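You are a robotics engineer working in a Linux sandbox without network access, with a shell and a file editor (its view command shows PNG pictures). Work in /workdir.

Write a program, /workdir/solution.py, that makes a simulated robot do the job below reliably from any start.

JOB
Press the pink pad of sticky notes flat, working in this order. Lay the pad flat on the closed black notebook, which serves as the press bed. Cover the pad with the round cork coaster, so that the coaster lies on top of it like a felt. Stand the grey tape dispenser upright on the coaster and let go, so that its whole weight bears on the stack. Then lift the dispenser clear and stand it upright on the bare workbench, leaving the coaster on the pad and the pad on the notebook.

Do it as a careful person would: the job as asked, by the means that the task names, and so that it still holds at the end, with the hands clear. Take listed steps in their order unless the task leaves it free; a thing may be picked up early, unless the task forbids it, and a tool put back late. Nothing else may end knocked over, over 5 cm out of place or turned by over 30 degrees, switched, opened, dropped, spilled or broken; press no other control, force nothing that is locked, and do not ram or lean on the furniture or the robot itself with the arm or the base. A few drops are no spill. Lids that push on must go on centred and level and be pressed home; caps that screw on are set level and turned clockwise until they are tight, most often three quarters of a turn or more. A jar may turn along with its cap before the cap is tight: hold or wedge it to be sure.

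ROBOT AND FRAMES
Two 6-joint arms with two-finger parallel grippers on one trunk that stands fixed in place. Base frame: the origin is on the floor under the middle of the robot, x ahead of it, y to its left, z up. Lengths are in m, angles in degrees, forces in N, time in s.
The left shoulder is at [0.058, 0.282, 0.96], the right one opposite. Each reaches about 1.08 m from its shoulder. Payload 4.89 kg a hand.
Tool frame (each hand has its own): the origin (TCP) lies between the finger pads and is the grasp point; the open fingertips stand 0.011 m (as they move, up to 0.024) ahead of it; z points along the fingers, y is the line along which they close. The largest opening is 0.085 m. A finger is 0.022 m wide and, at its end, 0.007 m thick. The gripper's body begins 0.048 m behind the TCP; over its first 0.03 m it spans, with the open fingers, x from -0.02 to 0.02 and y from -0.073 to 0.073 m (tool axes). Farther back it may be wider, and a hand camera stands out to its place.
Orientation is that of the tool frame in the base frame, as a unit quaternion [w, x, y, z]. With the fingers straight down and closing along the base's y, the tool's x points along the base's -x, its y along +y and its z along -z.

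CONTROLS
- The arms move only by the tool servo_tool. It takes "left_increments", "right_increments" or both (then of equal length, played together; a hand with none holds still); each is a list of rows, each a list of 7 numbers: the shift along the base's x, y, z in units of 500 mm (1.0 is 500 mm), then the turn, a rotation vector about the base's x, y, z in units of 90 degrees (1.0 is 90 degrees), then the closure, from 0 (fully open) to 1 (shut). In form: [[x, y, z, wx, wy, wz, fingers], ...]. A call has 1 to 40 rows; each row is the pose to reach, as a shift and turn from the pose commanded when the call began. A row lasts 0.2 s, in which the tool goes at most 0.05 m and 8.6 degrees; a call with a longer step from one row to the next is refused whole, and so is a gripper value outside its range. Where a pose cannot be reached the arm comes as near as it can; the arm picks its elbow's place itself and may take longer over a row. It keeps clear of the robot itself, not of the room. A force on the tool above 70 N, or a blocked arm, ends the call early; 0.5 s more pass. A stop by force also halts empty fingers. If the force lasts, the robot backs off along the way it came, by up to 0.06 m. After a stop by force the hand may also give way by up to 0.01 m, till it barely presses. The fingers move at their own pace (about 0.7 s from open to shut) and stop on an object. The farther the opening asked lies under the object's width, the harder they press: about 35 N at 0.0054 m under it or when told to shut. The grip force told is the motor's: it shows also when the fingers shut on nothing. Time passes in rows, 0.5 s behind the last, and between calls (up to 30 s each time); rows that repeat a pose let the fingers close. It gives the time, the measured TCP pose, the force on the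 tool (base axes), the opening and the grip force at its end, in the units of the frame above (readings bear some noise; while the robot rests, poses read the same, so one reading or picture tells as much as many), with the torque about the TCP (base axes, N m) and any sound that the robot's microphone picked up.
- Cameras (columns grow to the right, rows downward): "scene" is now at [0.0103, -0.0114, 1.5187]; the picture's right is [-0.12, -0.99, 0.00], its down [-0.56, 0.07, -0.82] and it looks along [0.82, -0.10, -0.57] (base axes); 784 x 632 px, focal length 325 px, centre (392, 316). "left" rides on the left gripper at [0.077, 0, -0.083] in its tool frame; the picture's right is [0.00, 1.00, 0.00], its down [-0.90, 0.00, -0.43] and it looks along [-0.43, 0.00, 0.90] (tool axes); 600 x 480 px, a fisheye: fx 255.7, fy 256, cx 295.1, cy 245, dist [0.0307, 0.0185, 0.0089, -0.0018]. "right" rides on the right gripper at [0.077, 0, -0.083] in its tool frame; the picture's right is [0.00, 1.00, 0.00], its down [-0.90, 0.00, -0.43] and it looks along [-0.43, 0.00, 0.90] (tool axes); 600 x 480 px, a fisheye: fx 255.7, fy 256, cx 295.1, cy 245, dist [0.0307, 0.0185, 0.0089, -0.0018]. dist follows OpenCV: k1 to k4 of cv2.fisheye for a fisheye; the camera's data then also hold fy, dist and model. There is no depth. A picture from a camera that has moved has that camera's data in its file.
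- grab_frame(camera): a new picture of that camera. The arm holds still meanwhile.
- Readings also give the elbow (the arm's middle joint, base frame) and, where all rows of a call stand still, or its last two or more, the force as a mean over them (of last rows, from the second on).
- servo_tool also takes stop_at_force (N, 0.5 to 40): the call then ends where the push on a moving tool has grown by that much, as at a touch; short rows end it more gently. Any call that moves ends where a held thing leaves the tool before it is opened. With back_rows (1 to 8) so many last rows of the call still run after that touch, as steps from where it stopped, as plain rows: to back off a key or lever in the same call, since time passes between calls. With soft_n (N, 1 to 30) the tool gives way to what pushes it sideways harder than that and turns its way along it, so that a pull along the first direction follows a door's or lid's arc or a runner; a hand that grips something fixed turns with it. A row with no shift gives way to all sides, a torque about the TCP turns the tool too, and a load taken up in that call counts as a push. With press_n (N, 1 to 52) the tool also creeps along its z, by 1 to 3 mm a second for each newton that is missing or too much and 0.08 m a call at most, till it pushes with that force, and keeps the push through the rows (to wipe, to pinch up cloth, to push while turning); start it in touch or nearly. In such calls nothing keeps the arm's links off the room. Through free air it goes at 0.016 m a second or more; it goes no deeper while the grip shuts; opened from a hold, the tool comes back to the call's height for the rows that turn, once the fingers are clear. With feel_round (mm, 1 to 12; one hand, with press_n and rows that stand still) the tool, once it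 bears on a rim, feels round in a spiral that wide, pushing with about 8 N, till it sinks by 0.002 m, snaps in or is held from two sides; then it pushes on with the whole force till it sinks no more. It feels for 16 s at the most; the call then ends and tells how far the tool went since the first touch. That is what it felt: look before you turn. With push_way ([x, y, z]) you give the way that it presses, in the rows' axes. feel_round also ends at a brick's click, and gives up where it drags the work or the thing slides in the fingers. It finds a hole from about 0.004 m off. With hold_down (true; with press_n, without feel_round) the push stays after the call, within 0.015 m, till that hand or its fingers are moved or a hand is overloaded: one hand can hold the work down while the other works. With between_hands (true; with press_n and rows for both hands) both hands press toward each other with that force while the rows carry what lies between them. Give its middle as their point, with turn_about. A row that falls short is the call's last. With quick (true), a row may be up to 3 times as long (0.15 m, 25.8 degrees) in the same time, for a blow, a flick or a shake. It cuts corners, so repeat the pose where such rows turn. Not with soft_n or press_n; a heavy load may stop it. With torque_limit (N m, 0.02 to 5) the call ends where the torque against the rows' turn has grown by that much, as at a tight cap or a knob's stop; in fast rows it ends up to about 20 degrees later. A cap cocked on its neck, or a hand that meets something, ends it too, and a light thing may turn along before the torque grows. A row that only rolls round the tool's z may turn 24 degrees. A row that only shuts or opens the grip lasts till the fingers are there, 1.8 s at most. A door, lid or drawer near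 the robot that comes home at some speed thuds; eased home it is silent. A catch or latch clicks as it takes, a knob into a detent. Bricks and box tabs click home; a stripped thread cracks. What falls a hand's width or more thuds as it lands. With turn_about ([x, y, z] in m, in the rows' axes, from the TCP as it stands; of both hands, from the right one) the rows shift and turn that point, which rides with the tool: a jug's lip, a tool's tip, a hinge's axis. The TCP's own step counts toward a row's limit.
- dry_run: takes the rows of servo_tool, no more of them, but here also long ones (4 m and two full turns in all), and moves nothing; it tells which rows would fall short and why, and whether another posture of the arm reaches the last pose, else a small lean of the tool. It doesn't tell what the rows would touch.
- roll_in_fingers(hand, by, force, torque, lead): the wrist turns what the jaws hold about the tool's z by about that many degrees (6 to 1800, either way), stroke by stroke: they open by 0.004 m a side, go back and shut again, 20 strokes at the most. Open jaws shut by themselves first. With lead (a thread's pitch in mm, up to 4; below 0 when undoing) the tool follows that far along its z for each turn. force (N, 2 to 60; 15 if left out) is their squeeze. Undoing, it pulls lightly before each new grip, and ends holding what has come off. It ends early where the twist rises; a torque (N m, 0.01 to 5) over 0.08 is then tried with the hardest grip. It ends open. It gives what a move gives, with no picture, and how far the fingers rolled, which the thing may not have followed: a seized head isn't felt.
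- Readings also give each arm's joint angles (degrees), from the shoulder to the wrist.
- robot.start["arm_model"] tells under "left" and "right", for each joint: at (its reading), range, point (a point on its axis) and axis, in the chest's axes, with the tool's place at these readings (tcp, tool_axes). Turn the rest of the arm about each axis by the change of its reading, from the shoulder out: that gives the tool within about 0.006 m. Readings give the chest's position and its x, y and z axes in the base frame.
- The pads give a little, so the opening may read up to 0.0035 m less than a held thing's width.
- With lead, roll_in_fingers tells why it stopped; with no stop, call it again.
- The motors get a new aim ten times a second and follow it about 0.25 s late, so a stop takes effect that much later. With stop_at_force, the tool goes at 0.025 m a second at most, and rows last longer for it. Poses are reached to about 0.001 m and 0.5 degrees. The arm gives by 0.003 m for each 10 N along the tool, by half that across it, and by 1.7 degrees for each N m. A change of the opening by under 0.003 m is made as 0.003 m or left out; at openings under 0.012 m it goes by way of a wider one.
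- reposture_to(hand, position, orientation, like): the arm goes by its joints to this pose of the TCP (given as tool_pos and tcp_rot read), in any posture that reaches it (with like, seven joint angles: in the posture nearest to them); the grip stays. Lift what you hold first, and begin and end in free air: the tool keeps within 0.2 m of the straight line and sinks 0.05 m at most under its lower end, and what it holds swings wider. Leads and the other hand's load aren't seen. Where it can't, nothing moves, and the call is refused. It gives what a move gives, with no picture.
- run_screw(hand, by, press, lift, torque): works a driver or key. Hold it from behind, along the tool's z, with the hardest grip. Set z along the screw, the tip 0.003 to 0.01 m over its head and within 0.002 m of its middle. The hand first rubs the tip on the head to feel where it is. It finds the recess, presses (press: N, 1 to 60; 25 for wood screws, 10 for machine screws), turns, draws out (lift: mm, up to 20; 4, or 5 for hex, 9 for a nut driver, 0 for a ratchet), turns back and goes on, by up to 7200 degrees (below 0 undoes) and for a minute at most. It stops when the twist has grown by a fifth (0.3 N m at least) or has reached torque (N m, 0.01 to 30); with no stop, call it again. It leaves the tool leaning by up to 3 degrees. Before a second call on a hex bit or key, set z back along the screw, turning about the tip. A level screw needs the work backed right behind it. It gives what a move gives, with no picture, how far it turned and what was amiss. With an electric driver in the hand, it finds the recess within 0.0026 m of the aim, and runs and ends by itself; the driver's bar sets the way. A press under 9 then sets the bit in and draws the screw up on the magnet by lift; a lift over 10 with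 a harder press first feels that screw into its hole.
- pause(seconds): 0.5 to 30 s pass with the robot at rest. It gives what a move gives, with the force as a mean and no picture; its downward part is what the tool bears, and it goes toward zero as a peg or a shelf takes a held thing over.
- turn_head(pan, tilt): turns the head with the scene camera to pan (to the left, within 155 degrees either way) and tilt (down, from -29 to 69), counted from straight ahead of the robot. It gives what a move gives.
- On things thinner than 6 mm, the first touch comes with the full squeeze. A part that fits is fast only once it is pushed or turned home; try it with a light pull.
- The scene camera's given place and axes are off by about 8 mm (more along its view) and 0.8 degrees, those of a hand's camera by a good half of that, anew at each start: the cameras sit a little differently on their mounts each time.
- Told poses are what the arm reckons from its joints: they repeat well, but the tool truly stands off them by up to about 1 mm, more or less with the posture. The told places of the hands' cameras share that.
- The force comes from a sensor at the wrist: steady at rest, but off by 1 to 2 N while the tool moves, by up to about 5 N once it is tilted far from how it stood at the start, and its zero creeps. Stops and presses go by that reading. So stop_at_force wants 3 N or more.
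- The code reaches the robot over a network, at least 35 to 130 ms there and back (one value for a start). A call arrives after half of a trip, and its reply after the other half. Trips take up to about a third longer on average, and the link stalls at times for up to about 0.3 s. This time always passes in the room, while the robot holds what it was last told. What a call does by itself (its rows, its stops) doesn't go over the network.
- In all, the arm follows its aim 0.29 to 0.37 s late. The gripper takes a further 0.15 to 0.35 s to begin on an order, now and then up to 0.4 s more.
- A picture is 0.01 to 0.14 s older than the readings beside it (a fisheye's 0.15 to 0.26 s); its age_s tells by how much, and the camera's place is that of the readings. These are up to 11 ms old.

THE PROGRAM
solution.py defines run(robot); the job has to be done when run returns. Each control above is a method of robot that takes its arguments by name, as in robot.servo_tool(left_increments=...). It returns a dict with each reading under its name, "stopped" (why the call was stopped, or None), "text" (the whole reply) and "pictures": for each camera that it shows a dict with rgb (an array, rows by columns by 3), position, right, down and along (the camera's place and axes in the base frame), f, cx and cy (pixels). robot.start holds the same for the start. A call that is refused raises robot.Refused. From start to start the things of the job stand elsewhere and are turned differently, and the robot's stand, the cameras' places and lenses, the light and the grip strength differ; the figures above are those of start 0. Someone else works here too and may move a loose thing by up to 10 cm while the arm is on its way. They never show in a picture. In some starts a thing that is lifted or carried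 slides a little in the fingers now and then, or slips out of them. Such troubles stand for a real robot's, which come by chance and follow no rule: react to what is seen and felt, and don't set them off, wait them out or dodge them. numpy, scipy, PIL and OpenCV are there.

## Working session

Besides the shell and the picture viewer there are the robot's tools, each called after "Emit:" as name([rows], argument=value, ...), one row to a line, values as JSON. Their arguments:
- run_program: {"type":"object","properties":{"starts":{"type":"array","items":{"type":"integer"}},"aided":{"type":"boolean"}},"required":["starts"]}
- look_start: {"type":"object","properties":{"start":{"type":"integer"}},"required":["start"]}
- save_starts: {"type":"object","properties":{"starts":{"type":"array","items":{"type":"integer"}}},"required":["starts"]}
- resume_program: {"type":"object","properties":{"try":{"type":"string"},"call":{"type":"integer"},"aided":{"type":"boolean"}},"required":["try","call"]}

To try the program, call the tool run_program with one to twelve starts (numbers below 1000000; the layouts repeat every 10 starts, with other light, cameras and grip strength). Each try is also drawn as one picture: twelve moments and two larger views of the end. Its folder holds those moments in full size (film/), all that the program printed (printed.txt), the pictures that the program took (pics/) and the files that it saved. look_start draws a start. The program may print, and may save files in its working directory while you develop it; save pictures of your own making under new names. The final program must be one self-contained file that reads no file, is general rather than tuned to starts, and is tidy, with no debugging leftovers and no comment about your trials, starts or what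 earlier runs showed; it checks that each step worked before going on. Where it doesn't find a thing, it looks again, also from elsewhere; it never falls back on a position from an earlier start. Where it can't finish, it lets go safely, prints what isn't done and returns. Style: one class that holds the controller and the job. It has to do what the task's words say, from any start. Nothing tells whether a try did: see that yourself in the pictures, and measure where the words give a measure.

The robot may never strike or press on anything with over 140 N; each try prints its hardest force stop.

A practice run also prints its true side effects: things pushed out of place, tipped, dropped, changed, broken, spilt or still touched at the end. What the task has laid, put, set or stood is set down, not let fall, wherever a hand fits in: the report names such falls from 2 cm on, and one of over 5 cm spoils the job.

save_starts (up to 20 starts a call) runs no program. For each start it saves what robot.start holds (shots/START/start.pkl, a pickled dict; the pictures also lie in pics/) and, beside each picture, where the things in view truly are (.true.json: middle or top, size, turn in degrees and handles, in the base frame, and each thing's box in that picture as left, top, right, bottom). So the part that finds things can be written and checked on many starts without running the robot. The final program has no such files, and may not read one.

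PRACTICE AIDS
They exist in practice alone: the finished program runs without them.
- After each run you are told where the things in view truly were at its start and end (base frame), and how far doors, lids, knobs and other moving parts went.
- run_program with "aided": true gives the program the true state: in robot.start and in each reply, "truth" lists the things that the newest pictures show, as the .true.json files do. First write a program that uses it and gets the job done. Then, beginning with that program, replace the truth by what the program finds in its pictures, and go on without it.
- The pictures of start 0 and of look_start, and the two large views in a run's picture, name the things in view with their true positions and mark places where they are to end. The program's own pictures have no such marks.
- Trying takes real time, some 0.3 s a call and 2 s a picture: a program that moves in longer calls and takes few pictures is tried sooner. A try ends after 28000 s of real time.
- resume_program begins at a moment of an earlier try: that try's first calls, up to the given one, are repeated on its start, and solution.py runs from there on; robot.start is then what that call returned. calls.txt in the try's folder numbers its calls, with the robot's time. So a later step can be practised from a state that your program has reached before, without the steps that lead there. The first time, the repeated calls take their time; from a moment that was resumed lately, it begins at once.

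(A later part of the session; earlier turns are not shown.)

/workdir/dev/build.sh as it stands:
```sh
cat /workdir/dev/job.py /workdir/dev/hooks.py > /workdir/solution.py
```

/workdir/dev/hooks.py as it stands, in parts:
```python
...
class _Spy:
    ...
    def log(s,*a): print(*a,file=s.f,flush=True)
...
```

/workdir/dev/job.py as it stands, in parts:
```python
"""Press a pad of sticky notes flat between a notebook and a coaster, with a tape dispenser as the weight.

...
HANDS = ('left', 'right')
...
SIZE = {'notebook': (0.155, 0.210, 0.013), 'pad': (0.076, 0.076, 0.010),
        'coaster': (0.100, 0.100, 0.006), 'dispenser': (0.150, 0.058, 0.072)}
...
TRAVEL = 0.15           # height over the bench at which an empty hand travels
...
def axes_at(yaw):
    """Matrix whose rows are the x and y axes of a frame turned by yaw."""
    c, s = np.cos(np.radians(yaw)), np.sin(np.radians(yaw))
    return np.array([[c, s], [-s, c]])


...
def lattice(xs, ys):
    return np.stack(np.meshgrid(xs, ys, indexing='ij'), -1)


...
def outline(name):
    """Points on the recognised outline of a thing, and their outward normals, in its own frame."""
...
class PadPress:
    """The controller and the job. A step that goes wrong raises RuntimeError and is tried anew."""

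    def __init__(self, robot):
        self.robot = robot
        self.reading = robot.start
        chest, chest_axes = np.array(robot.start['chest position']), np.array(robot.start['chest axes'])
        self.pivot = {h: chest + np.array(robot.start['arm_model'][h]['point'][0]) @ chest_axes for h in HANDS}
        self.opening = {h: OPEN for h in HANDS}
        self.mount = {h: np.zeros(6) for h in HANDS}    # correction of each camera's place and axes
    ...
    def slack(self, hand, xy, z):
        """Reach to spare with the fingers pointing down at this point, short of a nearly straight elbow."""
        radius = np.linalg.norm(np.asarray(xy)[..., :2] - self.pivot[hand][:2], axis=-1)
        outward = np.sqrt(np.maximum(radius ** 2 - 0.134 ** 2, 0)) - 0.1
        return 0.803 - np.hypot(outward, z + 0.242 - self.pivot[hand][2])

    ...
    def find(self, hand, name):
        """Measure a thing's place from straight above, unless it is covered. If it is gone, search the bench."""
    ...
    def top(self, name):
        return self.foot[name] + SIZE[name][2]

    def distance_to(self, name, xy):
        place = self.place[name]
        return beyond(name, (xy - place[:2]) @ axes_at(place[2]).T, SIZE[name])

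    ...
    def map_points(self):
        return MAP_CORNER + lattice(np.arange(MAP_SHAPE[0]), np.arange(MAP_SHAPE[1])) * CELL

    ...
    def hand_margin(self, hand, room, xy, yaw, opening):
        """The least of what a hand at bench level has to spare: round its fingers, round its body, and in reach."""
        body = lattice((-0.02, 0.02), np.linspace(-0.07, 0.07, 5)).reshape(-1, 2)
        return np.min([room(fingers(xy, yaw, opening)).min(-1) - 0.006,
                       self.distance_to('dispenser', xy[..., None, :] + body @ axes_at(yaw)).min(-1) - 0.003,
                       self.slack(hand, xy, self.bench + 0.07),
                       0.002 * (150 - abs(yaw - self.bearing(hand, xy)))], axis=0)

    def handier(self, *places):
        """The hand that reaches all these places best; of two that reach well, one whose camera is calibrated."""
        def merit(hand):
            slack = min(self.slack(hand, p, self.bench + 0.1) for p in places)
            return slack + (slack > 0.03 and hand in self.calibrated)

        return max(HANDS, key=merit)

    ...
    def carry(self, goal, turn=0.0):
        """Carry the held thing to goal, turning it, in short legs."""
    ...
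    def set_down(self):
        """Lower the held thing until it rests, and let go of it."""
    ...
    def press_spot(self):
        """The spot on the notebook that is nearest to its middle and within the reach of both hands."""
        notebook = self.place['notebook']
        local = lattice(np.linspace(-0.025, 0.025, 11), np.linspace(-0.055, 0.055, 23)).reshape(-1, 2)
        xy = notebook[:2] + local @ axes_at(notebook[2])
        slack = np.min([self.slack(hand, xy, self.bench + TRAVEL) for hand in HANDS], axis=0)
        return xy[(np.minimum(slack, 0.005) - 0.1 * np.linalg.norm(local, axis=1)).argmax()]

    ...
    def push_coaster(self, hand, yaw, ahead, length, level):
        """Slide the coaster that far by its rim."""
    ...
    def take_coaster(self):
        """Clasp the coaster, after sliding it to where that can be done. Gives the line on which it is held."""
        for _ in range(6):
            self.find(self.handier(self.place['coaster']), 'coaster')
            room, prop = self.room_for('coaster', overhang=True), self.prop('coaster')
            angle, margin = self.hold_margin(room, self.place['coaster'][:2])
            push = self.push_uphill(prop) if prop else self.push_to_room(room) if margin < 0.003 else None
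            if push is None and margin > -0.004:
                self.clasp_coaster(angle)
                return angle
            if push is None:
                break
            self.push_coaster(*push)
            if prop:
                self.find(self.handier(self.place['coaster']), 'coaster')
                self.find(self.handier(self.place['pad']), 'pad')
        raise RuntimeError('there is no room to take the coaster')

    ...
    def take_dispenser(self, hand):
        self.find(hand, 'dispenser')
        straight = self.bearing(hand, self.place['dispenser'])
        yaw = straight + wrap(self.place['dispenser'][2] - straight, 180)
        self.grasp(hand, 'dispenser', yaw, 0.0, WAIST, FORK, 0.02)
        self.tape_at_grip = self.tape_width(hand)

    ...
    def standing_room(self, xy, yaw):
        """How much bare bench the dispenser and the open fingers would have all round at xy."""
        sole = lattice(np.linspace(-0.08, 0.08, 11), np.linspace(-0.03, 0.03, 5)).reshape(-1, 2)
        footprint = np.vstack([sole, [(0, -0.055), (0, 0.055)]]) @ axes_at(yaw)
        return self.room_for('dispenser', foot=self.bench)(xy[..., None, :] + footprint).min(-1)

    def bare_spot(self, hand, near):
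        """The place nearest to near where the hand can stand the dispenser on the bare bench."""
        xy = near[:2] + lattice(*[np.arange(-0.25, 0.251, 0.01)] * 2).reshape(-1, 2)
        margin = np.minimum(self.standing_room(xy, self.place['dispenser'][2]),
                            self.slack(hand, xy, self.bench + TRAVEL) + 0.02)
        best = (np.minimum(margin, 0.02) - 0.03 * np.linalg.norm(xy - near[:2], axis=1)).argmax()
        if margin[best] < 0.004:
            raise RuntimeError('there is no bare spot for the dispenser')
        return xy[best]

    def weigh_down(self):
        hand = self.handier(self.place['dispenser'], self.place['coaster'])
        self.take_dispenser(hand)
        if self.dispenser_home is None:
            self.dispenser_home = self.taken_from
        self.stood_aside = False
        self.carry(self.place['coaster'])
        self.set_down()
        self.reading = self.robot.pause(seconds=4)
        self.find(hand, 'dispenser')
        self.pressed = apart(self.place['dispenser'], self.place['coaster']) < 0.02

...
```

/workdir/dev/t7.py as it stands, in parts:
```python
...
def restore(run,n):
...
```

```bash
cd /workdir && cat > dev/brief.py <<'EOF'
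import sys,re
# brief.py RUN [from-pattern] [max events]
L=open(f'runs/{sys.argv[1]}/log.txt').read().split('\n')
out=[];last={}
on=len(sys.argv)<3
for l in L:
    if not on and re.search(sys.argv[2],l): on=True
    if 'TRUTH' in l: last[l.split('[')[0].split()[-1]]=re.sub(r'\s+',' ',l.split('TRUTH')[1]).replace('sticky notes','pad').replace('tape ','').replace(', ',',').replace('0.','.')
    elif on and (l.startswith(('>> push','>> clasp','>> grasp','>> check','!!')) or 'DROP' in l):
        out+=['{'+x.strip()+'}' for x in last.values()]; last={}
        out.append(re.sub(r'(\d\.\d{3})\d+',r'\1',l.strip()).replace('RuntimeError',''))
    elif not on: last={}
print(' '.join(out[:int(sys.argv[3]) if len(sys.argv)>3 else 99]))
EOF
for s in 8 0 1; do python3 dev/brief.py 017_start$s DROP 36; echo; done; grep -h confirm runs/017*/log.txt | paste -sd' ' | sed 's/  */ /g; s/confirm//g'; grep -n 'pic\|see\|>>' runs/017_start9/log.txt | sed -n '/clasp/,$p' | head -22
```

```text
{pad [.794,-.072,.796] 76.0 tilt 0} DROP pad 0.022 {pad [.794,-.073,.773] 77.0 tilt 9} !! carry ('test drop') !! lay_pad ('test drop') >> check_things >> grasp right pad 78.998 -0.02 0.016 0.073 0.013 {pad [.757,.025,.778] 95.0 tilt 0} >> check_things >> clasp_coaster -15 {coaster [.755,.115,.803] 159.0 tilt 3} DROP coaster 0.089 {coaster [.753,.116,.775] 159.0 tilt 14} !! carry ('test drop') !! cover_pad ('test drop') >> check_things >> push_coaster left -88.430 [ 0.027 -0.999] 0.018 0.759 {coaster [.756,.096,.779] 16.0 tilt 12} >> push_coaster left -89.691 [ 0.005 -0.999] 0.024 0.759 {coaster [.757,.072,.784] 159.0 tilt 12} >> push_coaster left -91.984 [-0.034 -0.999] 0.026 0.772 {pad [.757,.023,.778] 95.0 tilt 0} {coaster [.759,.045,.786] 162.0 tilt 0} >> clasp_coaster 0 {coaster [.758,.022,.786] 167.0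 tilt 0} >> check_things >> grasp left dispenser 60.132 0.0 0.032 0.046 0.02 {dispenser [.758,.112,.842] 61.0 tilt 0} DROP dispenser 0.081 {pad [.753,-.01,.778] 83.0 tilt 0} {coaster [.754,-.006,.791] 156.0 tilt 8} {dispenser [.763,.1,.812] 56.0 tilt 12} !! carry ('test drop') !! weigh_down ('test drop') >> check_things >> grasp left dispenser 56.012 0.0 0.032 0.046 0.02

{pad [.757,-.16,.795] 103.0 tilt 0} DROP pad 0.007 {pad [.757,-.162,.775] 104.0 tilt 15} !! carry ('test drop') !! lay_pad ('test drop') >> check_things >> grasp right pad 105.821 -0.02 0.016 0.073 0.013 {pad [.731,-.052,.778] 10.0 tilt 0} >> check_things >> clasp_coaster 0 {coaster [.723,-.005,.803] 72.0 tilt 0} DROP coaster 0.048 {coaster [.722,-.005,.784] 7.0 tilt 10} !! carry ('test drop') !! cover_pad ('test drop') >> check_things >> push_coaster right 100.125 [ 0.175  -0.984] 0.028 0.772 {pad [.732,-.054,.778] 10.0 tilt 0} {coaster [.729,-.033,.786] 72.0 tilt 0} >> clasp_coaster 0 {coaster [.73,-.026,.787] 73.0 tilt 4} !! clasp_coaster ('the coaster does not sit between the fingertips') !! cover_pad ('the coaster does not sit between the fingertips') {coaster [.73,-.027,.786] 73.0 tilt 0} >> check_things >> clasp_coaster 0 {coaster [.732,-.056,.786] 73.0 tilt 0} >> check_things >> grasp left dispenser -66.626 0.0 0.032 0.046 0.02 {dispenser [.749,.036,.845] -67.0 tilt 0} DROP dispenser 0.099 {pad [.733,-.057,.778] 10.0 tilt 0} {coaster [.732,-.056,.794] 73.0 tilt 12} {dispenser [.745,.04,.814] -66.0 tilt 12} !! carry ('test drop') !! weigh_down ('test drop')

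{pad [.727,-.023,.795] 172.0 tilt 0} DROP pad 0.011 {pad [.727,-.024,.775] 171.0 tilt 15} !! carry ('test drop') !! lay_pad ('test drop') >> check_things >> grasp right pad 84.485 0 0.016 0.073 0.013 {pad [.741,.053,.778] 165.0 tilt 0} >> check_things >> clasp_coaster -5 {coaster [.73,.128,.804] 81.0 tilt 0} DROP coaster 0.076 {coaster [.73,.129,.779] 82.0 tilt 12} !! carry ('test drop') !! cover_pad ('test drop') >> check_things >> push_coaster left -82.287 [ 0.134 -0.990] 0.014 0.759 {coaster [.733,.112,.782] 85.0 tilt 12} >> push_coaster left -81.826 [ 0.142 -0.989] 0.036 0.772 {pad [.741,.04,.778] 164.0 tilt 0} {notebook [.743,.049,.766] -105.0 tilt 0} {coaster [.739,.075,.786] 88.0 tilt 0} >> clasp_coaster 0 {coaster [.741,.04,.786] 85.0 tilt 0} >> check_things >> grasp left dispenser -38.323 0.0 0.032 0.046 0.02 {dispenser [.742,.105,.844] -39.0 tilt 0} DROP dispenser 0.070 {pad [.718,.002,.778] 155.0 tilt 0} {coaster [.731,.032,.787] 79.0 tilt 13} {dispenser [.741,.107,.813] -45.0 tilt 9} !! carry ('test drop') !! weigh_down ('test drop') >> check_things >> grasp left dispenser -43.275 0.0 0.032 0.046 0.02 {coaster [.735,.035,.786] 8.0 tilt 0}

  notebook [0.79, 0.79]  coaster [0.78, 0.78]  pad [1.0, 1.0]  coaster [0.89, 0.89]  coaster [0.8, 0.8]  coaster [0.85, 0.85]  notebook [0.87, 0.87]  coaster [0.98, 0.98]  pad [1.0, 1.0]  coaster [0.66, 0.66]  coaster [0.63, 0.63]  coaster [0.87, 0.87]  notebook [0.53, 0.53]  coaster [0.94, 0.94]  coaster [0.85, 0.85]  notebook [0.77, 0.77]  coaster [0.62, 0.62]  pad [1.0, 1.0]  coaster [0.45, 0.46]  coaster [0.66, 0.66]  coaster [0.54, 0.54]  coaster [0.66, 0.66]  coaster [0.73, 0.73]  notebook [0.48, 0.48]  coaster [0.68, 0.68]  notebook [0.96, 0.96]  coaster [0.18, 0.93]
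```

```bash
cd /workdir && python3 - <<'EOF'
s=open('dev/job.py').read()
def rep(a,b,cnt=1):
    global s
    assert s.count(a)==cnt,(s.count(a),a)
    s=s.replace(a,b)
rep('''        body = lattice((-0.02, 0.02), np.linspace(-0.07, 0.07, 5)).reshape(-1, 2)
''','''        body = lattice((-0.02, 0.02), np.linspace(-1, 1, 7) * min(opening / 2 + 0.044, 0.073)).reshape(-1, 2)
''')
rep('''            if push is None:
                break
            self.push_coaster(*push)
''','''            if push:
                self.push_coaster(*push)
            elif self.distance_to('dispenser', self.place['coaster'][:2]) < 0.13:
                self.clear_dispenser()
            else:
                break
''')
rep('''    def bare_spot(self, hand, near):
        """The place nearest to near where the hand can stand the dispenser on the bare bench."""
        xy = near[:2] + lattice(*[np.arange(-0.25, 0.251, 0.01)] * 2).reshape(-1, 2)
        margin = np.minimum(self.standing_room(xy, self.place['dispenser'][2]),
                            self.slack(hand, xy, self.bench + TRAVEL) + 0.02)
''','''    def bare_spot(self, hand, near, coaster_gap=0.0):
        """The place nearest to near where the hand can stand the dispenser on the bare bench."""
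        xy = near[:2] + lattice(*[np.arange(-0.25, 0.251, 0.01)] * 2).reshape(-1, 2)
        margin = np.min([self.standing_room(xy, self.place['dispenser'][2]),
                         self.slack(hand, xy, self.bench + TRAVEL) + 0.02,
                         self.distance_to('coaster', xy) - coaster_gap], axis=0)
''')
rep('''    def weigh_down(self):''','''    def clear_dispenser(self):
        """Stand the dispenser farther from the coaster, to make room for the hands."""
        hand = self.handier(self.place['dispenser'])
        self.find(hand, 'dispenser')
        spot = self.bare_spot(hand, self.place['dispenser'], coaster_gap=0.16)
        self.take_dispenser(hand)
        self.carry(spot)
        self.set_down()

    def weigh_down(self):''')
open('dev/job.py','w').write(s)
EOF
cat > dev/mc.py <<'EOF'
import sys; sys.path.insert(0,'dev')
from t7 import *
RUNS={0:'017_start0',1:'017_start1',2:'012_start2',3:'016_start3',4:'012_start4',5:'016_start5',6:'016_start6',7:'016_start7',8:'017_start8',9:'017_start9'}
TN={'pad':'sticky notes','notebook':'notebook','coaster':'coaster','dispenser':'tape dispenser'}
def setup(k):
    j,v,e=restore(RUNS[k],25)
    j.place={n:np.array([*e['truth'][TN[n]]['centre'][:2],e['truth'][TN[n]]['yaw']]) for n in SIZE}
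    j.foot={n:j.bench for n in SIZE}; j.calibrated=set(HANDS)
    for n in SIZE: j.bare[(j.distance_to(n,j.map_points())<0.025)&(j.map_points()[...,0]>(0.655 if k in(4,6) else 0.605))]=1
    return j
def sole(j,n):
    p=j.place[n]
    if n=='coaster': return p[:2]+outline(n)[0]
    l,w=SIZE[n][:2]
    return p[:2]+lattice(np.linspace(-l/2,l/2,9),np.linspace(-w/2,w/2,9)).reshape(-1,2)@axes_at(p[2])
def displace(j,n,rng,k):
    p0=j.place[n].copy()
    for _ in range(500):
        j.place[n]=p0+(*(rng.uniform(0.06,0.1)*axes_at(rng.uniform(0,360))[0]),0)
        s=sole(j,n); front=0.65 if k in(4,6) else 0.6
        if min(j.distance_to(o,s).min() for o in SIZE if o!=n)>0.003 and s[:,0].min()>front-0.02 and s[:,0].max()<front+0.295: return
if __name__=='__main__':
  rng=np.random.default_rng(0)
  for k in map(int,sys.argv[1]):
    j=setup(k); base={n:p.copy() for n,p in j.place.items()}; res=[]
    for t in range(int(sys.argv[2])):
        j.place={n:p.copy() for n,p in base.items()}; j.foot={n:j.bench for n in SIZE}
        displace(j,'coaster',rng,k); c0=j.place['coaster'].copy()
        j.place['pad']=np.r_[j.press_spot(),j.place['notebook'][2]]; j.foot['pad']=j.top('notebook')
        ev=[]
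        j.find=lambda h,n:None
        j.clasp_coaster=lambda a:ev.append('.')
        def push(h,yaw,ahead,l,lev): j.place['coaster'][:2]+=ahead*l; ev.append('p')
        j.push_coaster=push
        def clear(): j.place['dispenser'][:2]=j.bare_spot('left',j.place['dispenser'],0.16); ev.append('d')
        j.clear_dispenser=clear
        try: j.take_coaster()
        except RuntimeError as e: ev.append('FAIL%s%s%s'%(np.round(c0[:2],3),np.round(j.place['coaster'][:2],3),str(e)[9:16]))
        res.append(''.join(ev))
    print(k,' '.join(res),flush=True)
EOF
time (python3 dev/mc.py 01234 30 & python3 dev/mc.py 56789 30; wait)
```

```text
0 . . . p. . . p. p. . . . . . . . . . . p. . . . . . . . . . . p.
5 p. . . . . . . . . p. . p. . . . p. . p. . . . . . . . . p. . . .
1 p. p. p. p. p. pp. p. . p. p. p. p. p. . p. pFAIL[0.72  0.349][0.702 0.358]no bare p. . . p. p. . p. p. . p. p. p. p. p.
6 p. p. d. d. p. d. p. p. p. pp. p. p. p. p. dFAIL[0.71  0.146][0.71  0.146]no room p. p. pp. p. d. pd. p. p. p. p. p. p. . d. p.
2 . p. p. . . . . . . p. . . p. . . . p. . . . . p. . p. . . p. . . .
7 . . . . . . . . p. dp. . . . . . p. . . . d. . . . . . p. d. . dp. p.
3 p. p. p. p. p. p. p. p. . p. p. p. p. p. pp. pdp. p. p. p. p. p. p. p. p. p. p. p. p. p. p.
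8 . p. p. . . p. p. . p. p. . p. . p. p. p. p. p. . p. p. . p. p. p. . p. p. p. p.
4 . p. p. . p. p. p. p. . p. p. p. p. . p. p. p. p. . . . . p. . p. p. p. . p. p.
9 . pp. pd. . p. . p. p. p. p. p. d. p. . pp. . d. p. . . p. . p. p. pp. . p. . pp. p.
real	1m16.645s
user	2m26.207s
sys	0m0.691s
```

```bash
cd /workdir; ls; ls dev; wc -l dev/job.py; sed -n 1,420p dev/job.py
```

```text
dev
pics
runs
shots
solution.py
start0
a.png
base.py
brief.py
build.sh
data.py
drops.py
exp1.py
hooks.py
job.py
job_v1.py
m.py
m0.png
m1.png
mc.py
mont.py
res.pkl
t1.py
t2.py
t3.py
t4.py
t5.py
t6.py
t7.py
t8.py
v0.py
vis.py
1031 dev/job.py
"""Press a pad of sticky notes flat between a notebook and a coaster, with a tape dispenser as the weight.

The things are found in the hand cameras' pictures by colour and outline. The pad and the dispenser are gripped
by one hand. The coaster is wider than the jaws, so both hands hold it by its rim between their four fingertips.
Lengths are in m, angles in degrees, forces in N. A place is (x, y, yaw) in the base frame.
"""
import itertools

import cv2
import numpy as np
from scipy.optimize import least_squares
from scipy.spatial.transform import Rotation

HANDS = ('left', 'right')
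SIDE = {'left': 1, 'right': -1}
UP = np.array([0.0, 0.0, 1.0])

# The things in the order in which they are stacked: length, width, height.
SIZE = {'notebook': (0.155, 0.210, 0.013), 'pad': (0.076, 0.076, 0.010),
        'coaster': (0.100, 0.100, 0.006), 'dispenser': (0.150, 0.058, 0.072)}
# What is recognised of each (of the dispenser, its strip of tape): length, width, lower and upper height.
MARK = {'notebook': (0.155, 0.210, 0.0, 0.013), 'pad': (0.076, 0.076, 0.0, 0.010),
        'coaster': (0.100, 0.100, 0.0, 0.006), 'dispenser': (0.118, 0.019, 0.062, 0.062)}
# The radius that each takes up while it is carried, fingers included.
SWEEP = {'pad': 0.065, 'coaster': 0.085, 'dispenser': 0.09}

OPEN = 0.085            # widest opening of the jaws
FORK = 0.046            # opening with which two fingertips cradle the coaster's rim to hold it
PUSHER = 0.03           # the same to push it
RIM_GAP = 0.008         # play left round the rim while a fork comes and goes
SQUEEZE = 6.0           # force with which the two forks hold the coaster
TOUCH = 4.0             # force that counts as a touch
WAIST = 0.032           # height over the dispenser's underside at which it is gripped
CLEARANCE = 0.018       # height at which a thing is carried over what lies under it
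TRAVEL = 0.15           # height over the bench at which an empty hand travels
ROUNDS = 33             # steps and checks that are tried before giving up
CELL = 0.004            # cell size of rectified pictures and of the map of the bench
MAP_CORNER, MAP_SHAPE = np.array([0.35, -0.9]), (210, 450)
# Pairs of places (left hand, right hand) from which the bench is searched; the first two pairs are always used.
LOOKOUTS = [((0.78, 0.38, 0), (0.78, -0.40, 0)), ((0.78, 0.12, 0), (0.78, -0.14, 0)),
            ((0.66, 0.26, 0), (0.66, -0.26, 0)), ((0.80, 0.58, 30), (0.80, -0.60, -30)),
            ((0.86, 0.30, 70), (0.86, -0.30, -70)), ((0.72, 0.16, -70), (0.72, -0.16, 70))]


def ramp(x, low, high):
    return np.clip((x - low) / (high - low), 0, 1)


def axes_at(yaw):
    """Matrix whose rows are the x and y axes of a frame turned by yaw."""
    c, s = np.cos(np.radians(yaw)), np.sin(np.radians(yaw))
    return np.array([[c, s], [-s, c]])


def spin(yaw):
    return Rotation.from_euler('z', yaw, degrees=True)


def at_height(xy, z):
    xy = np.asarray(xy, float)
    return np.concatenate([xy, np.broadcast_to(z, xy.shape[:-1])[..., None]], -1)


def lattice(xs, ys):
    return np.stack(np.meshgrid(xs, ys, indexing='ij'), -1)


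def wrap(angle, period):
    return (angle + period / 2) % period - period / 2


def apart(a, b):
    return float(np.linalg.norm(np.subtract(a[:2], b[:2])))


def fingertip(opening):
    """How far the fingertips stand ahead of the TCP: they swing forward as the jaws close."""
    return np.sqrt(0.05715 ** 2 - (0.0376 - (OPEN - opening) / 2) ** 2) - 0.032


def rim(opening):
    """Distance from the coaster's middle to the TCP of a fork whose two fingertips touch its rim."""
    return 0.0102 + np.sqrt(SIZE['coaster'][0] ** 2 - opening ** 2) / 2


def fingers(xy, yaw, opening):
    """Points on the fingertips of hands at xy; the fingertips end within 6 mm of them."""
    across = opening / 2 + 0.005
    return np.asarray(xy)[..., None, :] + lattice((-0.007, 0.007), (-across, across)).reshape(-1, 2) @ axes_at(yaw)


def beyond(name, local, size):
    """Signed distance from a thing's outline to points given in its own frame."""
    if name == 'coaster':
        return np.linalg.norm(local, axis=-1) - size[0] / 2
    excess = abs(local) - np.array(size[:2]) / 2
    return np.linalg.norm(np.maximum(excess, 0), axis=-1) + np.minimum(excess.max(-1), 0)


def outline(name):
    """Points on the recognised outline of a thing, and their outward normals, in its own frame."""
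    length, width = MARK[name][:2]
    if name == 'coaster':
        normals = np.array([axes_at(a)[0] for a in range(0, 360, 5)])
        return normals * length / 2, normals
    sides = [(axes_at(90 * k), t) for k in range(4) for t in np.linspace(-0.8, 0.8, 18)]
    return (np.array([(out + t * along) * (length / 2, width / 2) for (out, along), t in sides]),
            np.array([out for (out, _), _ in sides]))


class PadPress:
    """The controller and the job. A step that goes wrong raises RuntimeError and is tried anew."""

    def __init__(self, robot):
        self.robot = robot
        self.reading = robot.start
        chest, chest_axes = np.array(robot.start['chest position']), np.array(robot.start['chest axes'])
        self.pivot = {h: chest + np.array(robot.start['arm_model'][h]['point'][0]) @ chest_axes for h in HANDS}
        self.opening = {h: OPEN for h in HANDS}
        self.mount = {h: np.zeros(6) for h in HANDS}    # correction of each camera's place and axes
        self.calibrated = set()
        self.wood = {}                                  # the bench's colour in each camera
        self.bench = None                               # height of the bench top
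        self.bare = np.zeros(MAP_SHAPE, np.float32)
        self.steepest = np.zeros(MAP_SHAPE, np.float32)
        self.place = {}                                 # where each thing is
        self.foot = {}                                  # the height of its underside
        self.held = None                                # (name, hands) of what is being held
        self.taken_from = None                          # where that was picked up
        self.rest_force = None                          # the hands' force readings before they clasp the coaster
        self.tape_at_grip = None                        # how wide the tape looked as the dispenser was gripped
        self.dispenser_home = None
        self.surveyed = self.checked = self.pressed = self.stood_aside = False

    # ------------------------------------------------------------------ moving

    def position(self, hand):
        return np.array(self.reading[hand + '_tool_pos'])

    def orientation(self, hand):
        w, x, y, z = self.reading[hand + '_tcp_rot']
        return Rotation.from_quat([x, y, z, w])

    def yaw(self, hand):
        across = self.orientation(hand).apply([0, 1, 0])
        return np.degrees(np.arctan2(-across[0], across[1]))

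    def bearing(self, hand, xy):
        """Direction from the arm's pivot to xy; the wrist's range is centred on this yaw."""
        way = np.asarray(xy)[..., :2] - self.pivot[hand][:2]
        return np.degrees(np.arctan2(way[..., 1], way[..., 0]))

    def slack(self, hand, xy, z):
        """Reach to spare with the fingers pointing down at this point, short of a nearly straight elbow."""
        radius = np.linalg.norm(np.asarray(xy)[..., :2] - self.pivot[hand][:2], axis=-1)
        outward = np.sqrt(np.maximum(radius ** 2 - 0.134 ** 2, 0)) - 0.1
        return 0.803 - np.hypot(outward, z + 0.242 - self.pivot[hand][2])

    def play(self, paths, **options):
        """Run each hand's list of (shift, turn) from its present pose. Tells whether the motion was stopped."""
        count = len(next(iter(paths.values())))
        turning = any(turn.magnitude() > 2.5 for path in paths.values() for _, turn in path)
        batch = 18 if turning else 40
        for first in range(0, count, batch):
            rows = {}
            for hand, path in paths.items():
                done, turned = path[first - 1] if first else (np.zeros(3), Rotation.identity())
                closure = 1 - self.opening[hand] / OPEN
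                rows[hand + '_increments'] = [
                    np.r_[(shift - done) / 0.5, (turn * turned.inv()).as_rotvec(degrees=True) / 90, closure].tolist()
                    for shift, turn in path[first:first + batch]]
            self.reading = self.robot.servo_tool(**rows, **options)
            if self.reading['stopped']:
                return True
        return False

    def shift(self, shifts, step, **options):
        """Shift the hands without turning them. Tells whether the motion was stopped."""
        count = max(1, int(np.ceil(max(np.linalg.norm(s) for s in shifts.values()) / step)))
        return self.play({hand: [(s * k / count, Rotation.identity()) for k in range(1, count + 1)]
                          for hand, s in shifts.items()}, **options)

    def move(self, goals, step=0.04):
        """Take each hand straight to its (point, yaw), fingers down, and let it settle."""
        ways = {h: (point - self.position(h), yaw - self.yaw(h)) for h, (point, yaw) in goals.items()}
        count = 1 + int(max(max(np.linalg.norm(s) / step, abs(a) / 7.5) for s, a in ways.values()))
        paths = {}
        for hand, (way, angle) in ways.items():
            upright = Rotation.from_euler('ZY', [self.yaw(hand), 180], degrees=True)
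            righting = (upright * self.orientation(hand).inv()).as_rotvec()
            paths[hand] = [(way * t, spin(angle * t) * Rotation.from_rotvec(righting * t))
                           for t in np.minimum(np.arange(1, count + 3) / count, 1)]
        if self.play(paths) or any(np.linalg.norm(self.position(h) - goals[h][0]) > 0.006 for h in goals):
            raise RuntimeError('a hand did not get to its place')

    def rise(self, hands, height):
        """Lift the hands that are lower than height straight up, as far as they reach."""
        lifts = {}
        for hand in hands:
            here = self.position(hand)
            goal = height
            while goal > here[2] and self.slack(hand, here, goal) < -0.008:
                goal -= 0.005
            if goal > here[2] + 0.004:
                lifts[hand] = UP * (goal - here[2])
        if lifts:
            self.shift(lifts, 0.025)

    def within_reach(self, hand, xy, z):
        """The point at height z that is nearest to xy and within the hand's reach."""
        xy = np.array(xy[:2], float)
        while self.slack(hand, xy, z) < 0:
            xy -= 0.003 * axes_at(self.bearing(hand, xy))[0]
        return at_height(xy, z)

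    def travel(self, goals, opening=OPEN):
        """Take empty hands over everything on the bench to their (point, yaw); an idle hand keeps out of the way."""
        height = self.bench + TRAVEL
        self.rise(HANDS, height)
        over = {h: (self.within_reach(h, point, max(point[2], height)), yaw) for h, (point, yaw) in goals.items()}
        for hand in HANDS:
            self.opening[hand] = opening if hand in goals else OPEN
            parking = np.array([0.5, 0.5 * SIDE[hand], height + 0.07])
            if hand not in goals and apart(self.position(hand), parking) > 0.02:
                self.move({hand: (parking, 0)})
        self.move(over)
        if any(np.linalg.norm(over[h][0] - goals[h][0]) > 0.002 for h in goals):
            self.move(goals, 0.025)

    def lower(self, hands, depth, force=TOUCH, step=0.003):
        """Go down gently by depth at the most. Tells whether something was touched."""
        return self.shift({hand: -UP * depth for hand in hands}, step, stop_at_force=force)

    def wait(self, hands, rows=3):
        self.play({hand: [(np.zeros(3), Rotation.identity())] * rows for hand in hands})

    def set_opening(self, hands, opening):
        self.opening.update({hand: opening for hand in hands})
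        self.wait(hands, 4)

    # ------------------------------------------------------------------ seeing

    def camera(self, view, mount=None):
        mount = self.mount[view['hand']] if mount is None else mount
        return view['position'] + mount[:3] @ view['axes'], Rotation.from_rotvec(mount[3:]).as_matrix() @ view['axes']

    def project(self, view, points):
        origin, axes = self.camera(view)
        local = (points - origin) @ axes.T
        radius = np.hypot(local[..., 0], local[..., 1]) + 1e-9
        angle = np.arctan2(radius, local[..., 2])
        scale = angle * np.polyval([*view['dist'][::-1], 1], angle ** 2) / radius
        return local[..., :2] * scale[..., None] * (view['f'], view['fy']) + (view['cx'], view['cy'])

    def sample(self, view, layers, points):
        pixels = self.project(view, points).astype(np.float32)
        return [cv2.remap(view[layer], pixels, None, cv2.INTER_LINEAR) for layer in layers]

    def unhidden(self, view):
        """Mask of the pixels that lie within the lens's circle and show no gripper."""
        rows, columns = np.indices(view['rgb'].shape[:2])
        mask = (np.hypot(columns - view['cx'], rows - view['cy']) < 0.48 * columns.shape[1]).astype(np.uint8)
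        for hand in HANDS:
            opening = min(self.reading[hand + '_width'], OPEN)
            gap, end = opening / 2, fingertip(opening)
            boxes = [((-0.021, 0.021), (y - 0.015, y + 0.015), (-0.08, -0.047)) for y in np.linspace(-0.06, 0.06, 5)]
            for s in (-1, 1):
                boxes += [((-0.014, 0.014), (s * (gap - 0.004), s * (gap + 0.014)), (end - 0.04, end + 0.004)),
                          ((-0.02, 0.02), (s * (gap - 0.008), s * (gap + 0.034)), (-0.05, end - 0.034))]
            for box in boxes:
                corners = self.position(hand) + self.orientation(hand).apply(list(itertools.product(*box)))
                if ((corners - view['position']) @ view['axes'][2]).min() > 0:
                    cv2.fillConvexPoly(mask, cv2.convexHull(self.project(view, corners).astype(np.int32)), 0)
        return mask.astype(np.float32)

    def classify(self, view):
        """Add a layer for each thing and for bare wood, telling how well each pixel's colour fits it.

        Colours are taken relative to the bench's own, along axes that shadows hardly change.
        """
        blur = 1.0 if self.bench is None else np.clip(0.28 / (view['position'][2] - self.bench), 1.0, 2.0)
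        log = np.log(cv2.GaussianBlur(view['rgb'].astype(np.float32) + 4, (0, 0), blur))
        colour = log @ np.array([(1, -1.55, 0.55), (0, -1, 1), (0, 1, 0)], np.float32).T
        wood = self.wood.get(view['hand'])
        wooden = (view['valid'] > 0) & (abs(colour[..., 1] + 0.56) < 0.23)
        wooden &= abs(colour[..., 0] + 0.06) < 0.15 if wood is None else abs(colour[..., 0] - wood[0]) < 0.04
        if wooden.mean() > 0.04:
            wood = np.median(colour[wooden & (colour[..., 2] >= np.median(colour[wooden, 2]))], axis=0)
        if wood is None:
            raise RuntimeError('the workbench is not in view')
        self.wood.setdefault(view['hand'], wood)
        red, pale, light = np.moveaxis(colour - wood, -1, 0)
        lit = ramp(light, -2.0, -1.6)
        tan = ramp(pale, 0.22, 0.12) * lit
        tape = ramp(red, -0.01, -0.05) * ramp(red, -0.22, -0.16) * tan
        glint = ramp(light, 0.1, 0.2) * ramp(pale, 0.02, 0.06) * ramp(cv2.blur(tape, (61, 61)), 0.01, 0.04)
        dark = np.maximum(ramp(pale, 0.08, 0.2) * ramp(light, 0.2, -0.1), ramp(light, -1.3, -1.6))
        view.update(
            pad=ramp(red, 0.12, 0.32) * ramp(pale, 0.0, 0.1) * ramp(red - 0.55 * pale, -0.05, 0.05) * lit,
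            coaster=ramp(red, 0.02, 0.07) * ramp(red, 0.26, 0.18) * tan,
            dispenser=np.maximum(tape, glint),
            notebook=dark * ramp(pale, 0.7, 0.55) * (1 - ramp(abs(red), 0.15, 0.25) * lit),
            bare=(ramp(red, -0.08, -0.05) * ramp(red, 0.2, 0.14) * ramp(pale - 0.12 * light, 0.19, 0.13)
                  * ramp(light, -1.6, -1.3)))

    def look(self, hand):
        picture = self.robot.grab_frame(camera=hand)['pictures'][hand]
        view = dict(picture, hand=hand, axes=np.array([picture[k] for k in ('right', 'down', 'along')]))
        view['valid'] = self.unhidden(view)
        self.classify(view)
        if self.bench is not None and self.held is None:
            self.map_bench(view)
        return view

    def match(self, view, name, foot, near, radius):
        """Slide a template of the thing over the rectified picture: the best score, and its place."""
        length, width, _, top = MARK[name]
        border = 0.014
        half = int((np.hypot(length, width) / 2 + border) / CELL) + 1
        steps = np.arange(-half - int(radius / CELL), half + int(radius / CELL) + 1) * CELL
        points = at_height(near[:2] + lattice(steps, steps), foot + top)
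        colour, valid, pink, bare = self.sample(view, (name, 'valid', 'pad', 'bare'), points)
        valid = valid * (self.steepness(view, points) > 0.45) * self.uncovered(name, points[..., :2])
        least_seen = 0.5 if self.uncovered(name, near[:2]) else 0.2 if name == 'pad' else 0.4
        contrast = 1 - colour
        if name == 'notebook':
            valid, contrast = valid * (pink < 0.5) * self.mapped(self.bench_top(), points[..., :2]), bare
        patch = lattice(*[np.arange(-half, half + 1) * CELL] * 2)
        best_score, best_place = -1.0, None
        for yaw in range(0, {'coaster': 1, 'pad': 90}.get(name, 180), 6):
            outside = beyond(name, patch @ axes_at(yaw).T, MARK[name])
            score = 1.0
            for region, wanted in ((outside < -0.002, colour), ((outside > 0.004) & (outside < border), contrast)):
                kernel = (region / region.sum()).astype(np.float32)
                seen = cv2.matchTemplate(valid, kernel, cv2.TM_CCORR)
                share = cv2.matchTemplate(wanted * valid, kernel, cv2.TM_CCORR) / np.maximum(seen, least_seen)
                score = score * (share if wanted is colour else ramp(share, 0.3, 1.0))
            i, j = np.unravel_index(score.argmax(), score.shape)
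            if score[i, j] > best_score:
                best_score, best_place = float(score[i, j]), np.array([*points[i + half, j + half, :2], yaw])
        return best_score, best_place

    def steepness(self, view, points):
        """Cosine of the angle between the vertical and the line of sight."""
        sight = view['position'] - points
        return sight[..., 2] / np.linalg.norm(sight, axis=-1)

    def trace(self, view, name, foot, place, span):
        """Find the thing's edge within span of its expected outline, as rays in the camera's frame."""
        points, normals = outline(name)
        origin, axes = self.camera(view)
        xy, outward = place[:2] + points @ axes_at(place[2]), normals @ axes_at(place[2])
        facing = ((origin[:2] - xy) * outward).sum(1) > 0
        z = foot + np.where(facing, MARK[name][2], MARK[name][3])
        steps = np.linspace(-span, span, 61)
        probes = at_height(xy[:, None] + outward[:, None] * steps[:, None], z[:, None])
        colour, valid = self.sample(view, (name, 'valid'), probes)
        valid = valid * self.uncovered(name, probes[..., :2])
        last = np.cumsum(colour - 0.5, 1).argmax(1)
        agreement = np.where(np.arange(len(steps)) <= last[:, None], colour, 1 - colour).mean(1)
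        clear = (valid.min(1) > 0.99) & (last > 5) & (last < len(steps) - 7) & (agreement > 0.7)
        hits = probes[np.arange(len(last)), last][clear]
        return dict(view=view, rays=(hits - origin) @ axes.T, z=z[clear], points=points[clear], normals=normals[clear])

    def misfit(self, edge, place, mount=None):
        """How far each traced edge point lies outside the outline of the thing at this place."""
        origin, axes = self.camera(edge['view'], mount)
        rays = edge['rays'] @ axes
        xy = origin[:2] + rays[:, :2] * ((edge['z'] - origin[2]) / rays[:, 2])[:, None]
        return (((xy - place[:2]) @ axes_at(place[2]).T - edge['points']) * edge['normals']).sum(1)

    def locate(self, view, name, near, radius, foot=None):
        """The thing's score, place, foot height and edge in a view, or None if it does not show there."""
        assumed = self.foot.get(name, self.bench) if foot is None else foot
        score, place = self.match(view, name, assumed, near, radius)
        if score < 0.5:
            return None
        if foot is None and abs(self.support(name, place) - assumed) > 0.003:
            return self.locate(view, name, place, 0.04, self.support(name, place))
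        for span in (0.012, 0.007):
            edge = self.trace(view, name, assumed, place, span)
            place = least_squares(lambda p, e, p0: np.r_[self.misfit(e, p) / 0.001, (p - p0) / (0.01, 0.01, 10)],
                                  place, args=(edge, place), loss='soft_l1', x_scale=(0.001, 0.001, 1)).x
        if (abs(self.misfit(edge, place)) < 0.005).sum() < 12:
            return None
        return dict(score=score, place=place, foot=assumed, edge=edge)

    def recognise(self, view, name, radius=0.16):
        """Update the thing's place from a view. Gives how far it lies from where it was thought to be."""
        sighting = self.locate(view, name, self.place[name], radius)
        if sighting is None:
            return np.inf
        distance = apart(sighting['place'], self.place[name])
        self.place[name], self.foot[name] = sighting['place'], sighting['foot']
        return distance

    def confirm(self, hand, name, tolerance, must_show=True):
        """Make sure, from where the hand is, that a thing still lies where it was measured."""
        view = self.look(hand)
        here, around = (self.match(view, name, self.foot[name], self.place[name], r)[0] for r in (tolerance, 0.16))
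        if around > max(here + 0.2, 0.5) or must_show and here < 0.3:
            raise RuntimeError(f'the {name} has been moved')

    def look_over(self, hand, xy, yaw=None, height=0.17, offset=0.05):
        """A view from above xy, with the TCP that high over the bench and that far past xy."""
        yaw = self.bearing(hand, xy) if yaw is None else yaw
        self.travel({hand: (self.within_reach(hand, xy[:2] + offset * axes_at(yaw)[0], self.bench + height), yaw)})
        return self.look(hand)

    def find(self, hand, name):
        """Measure a thing's place from straight above, unless it is covered. If it is gone, search the bench."""
        for attempt in range(3):
            yaw = self.bearing(hand, self.place[name]) + 60 * (attempt == 1)
            distance = self.recognise(self.look_over(hand, self.place[name], yaw, 0.19, 0.06), name)
            if distance < 0.03 or distance == np.inf and not self.uncovered(name, self.place[name][:2]):
                return
            if distance == np.inf and attempt:
                break
        self.survey([name])
        raise RuntimeError(f'the {name} was not where it had been seen')
```

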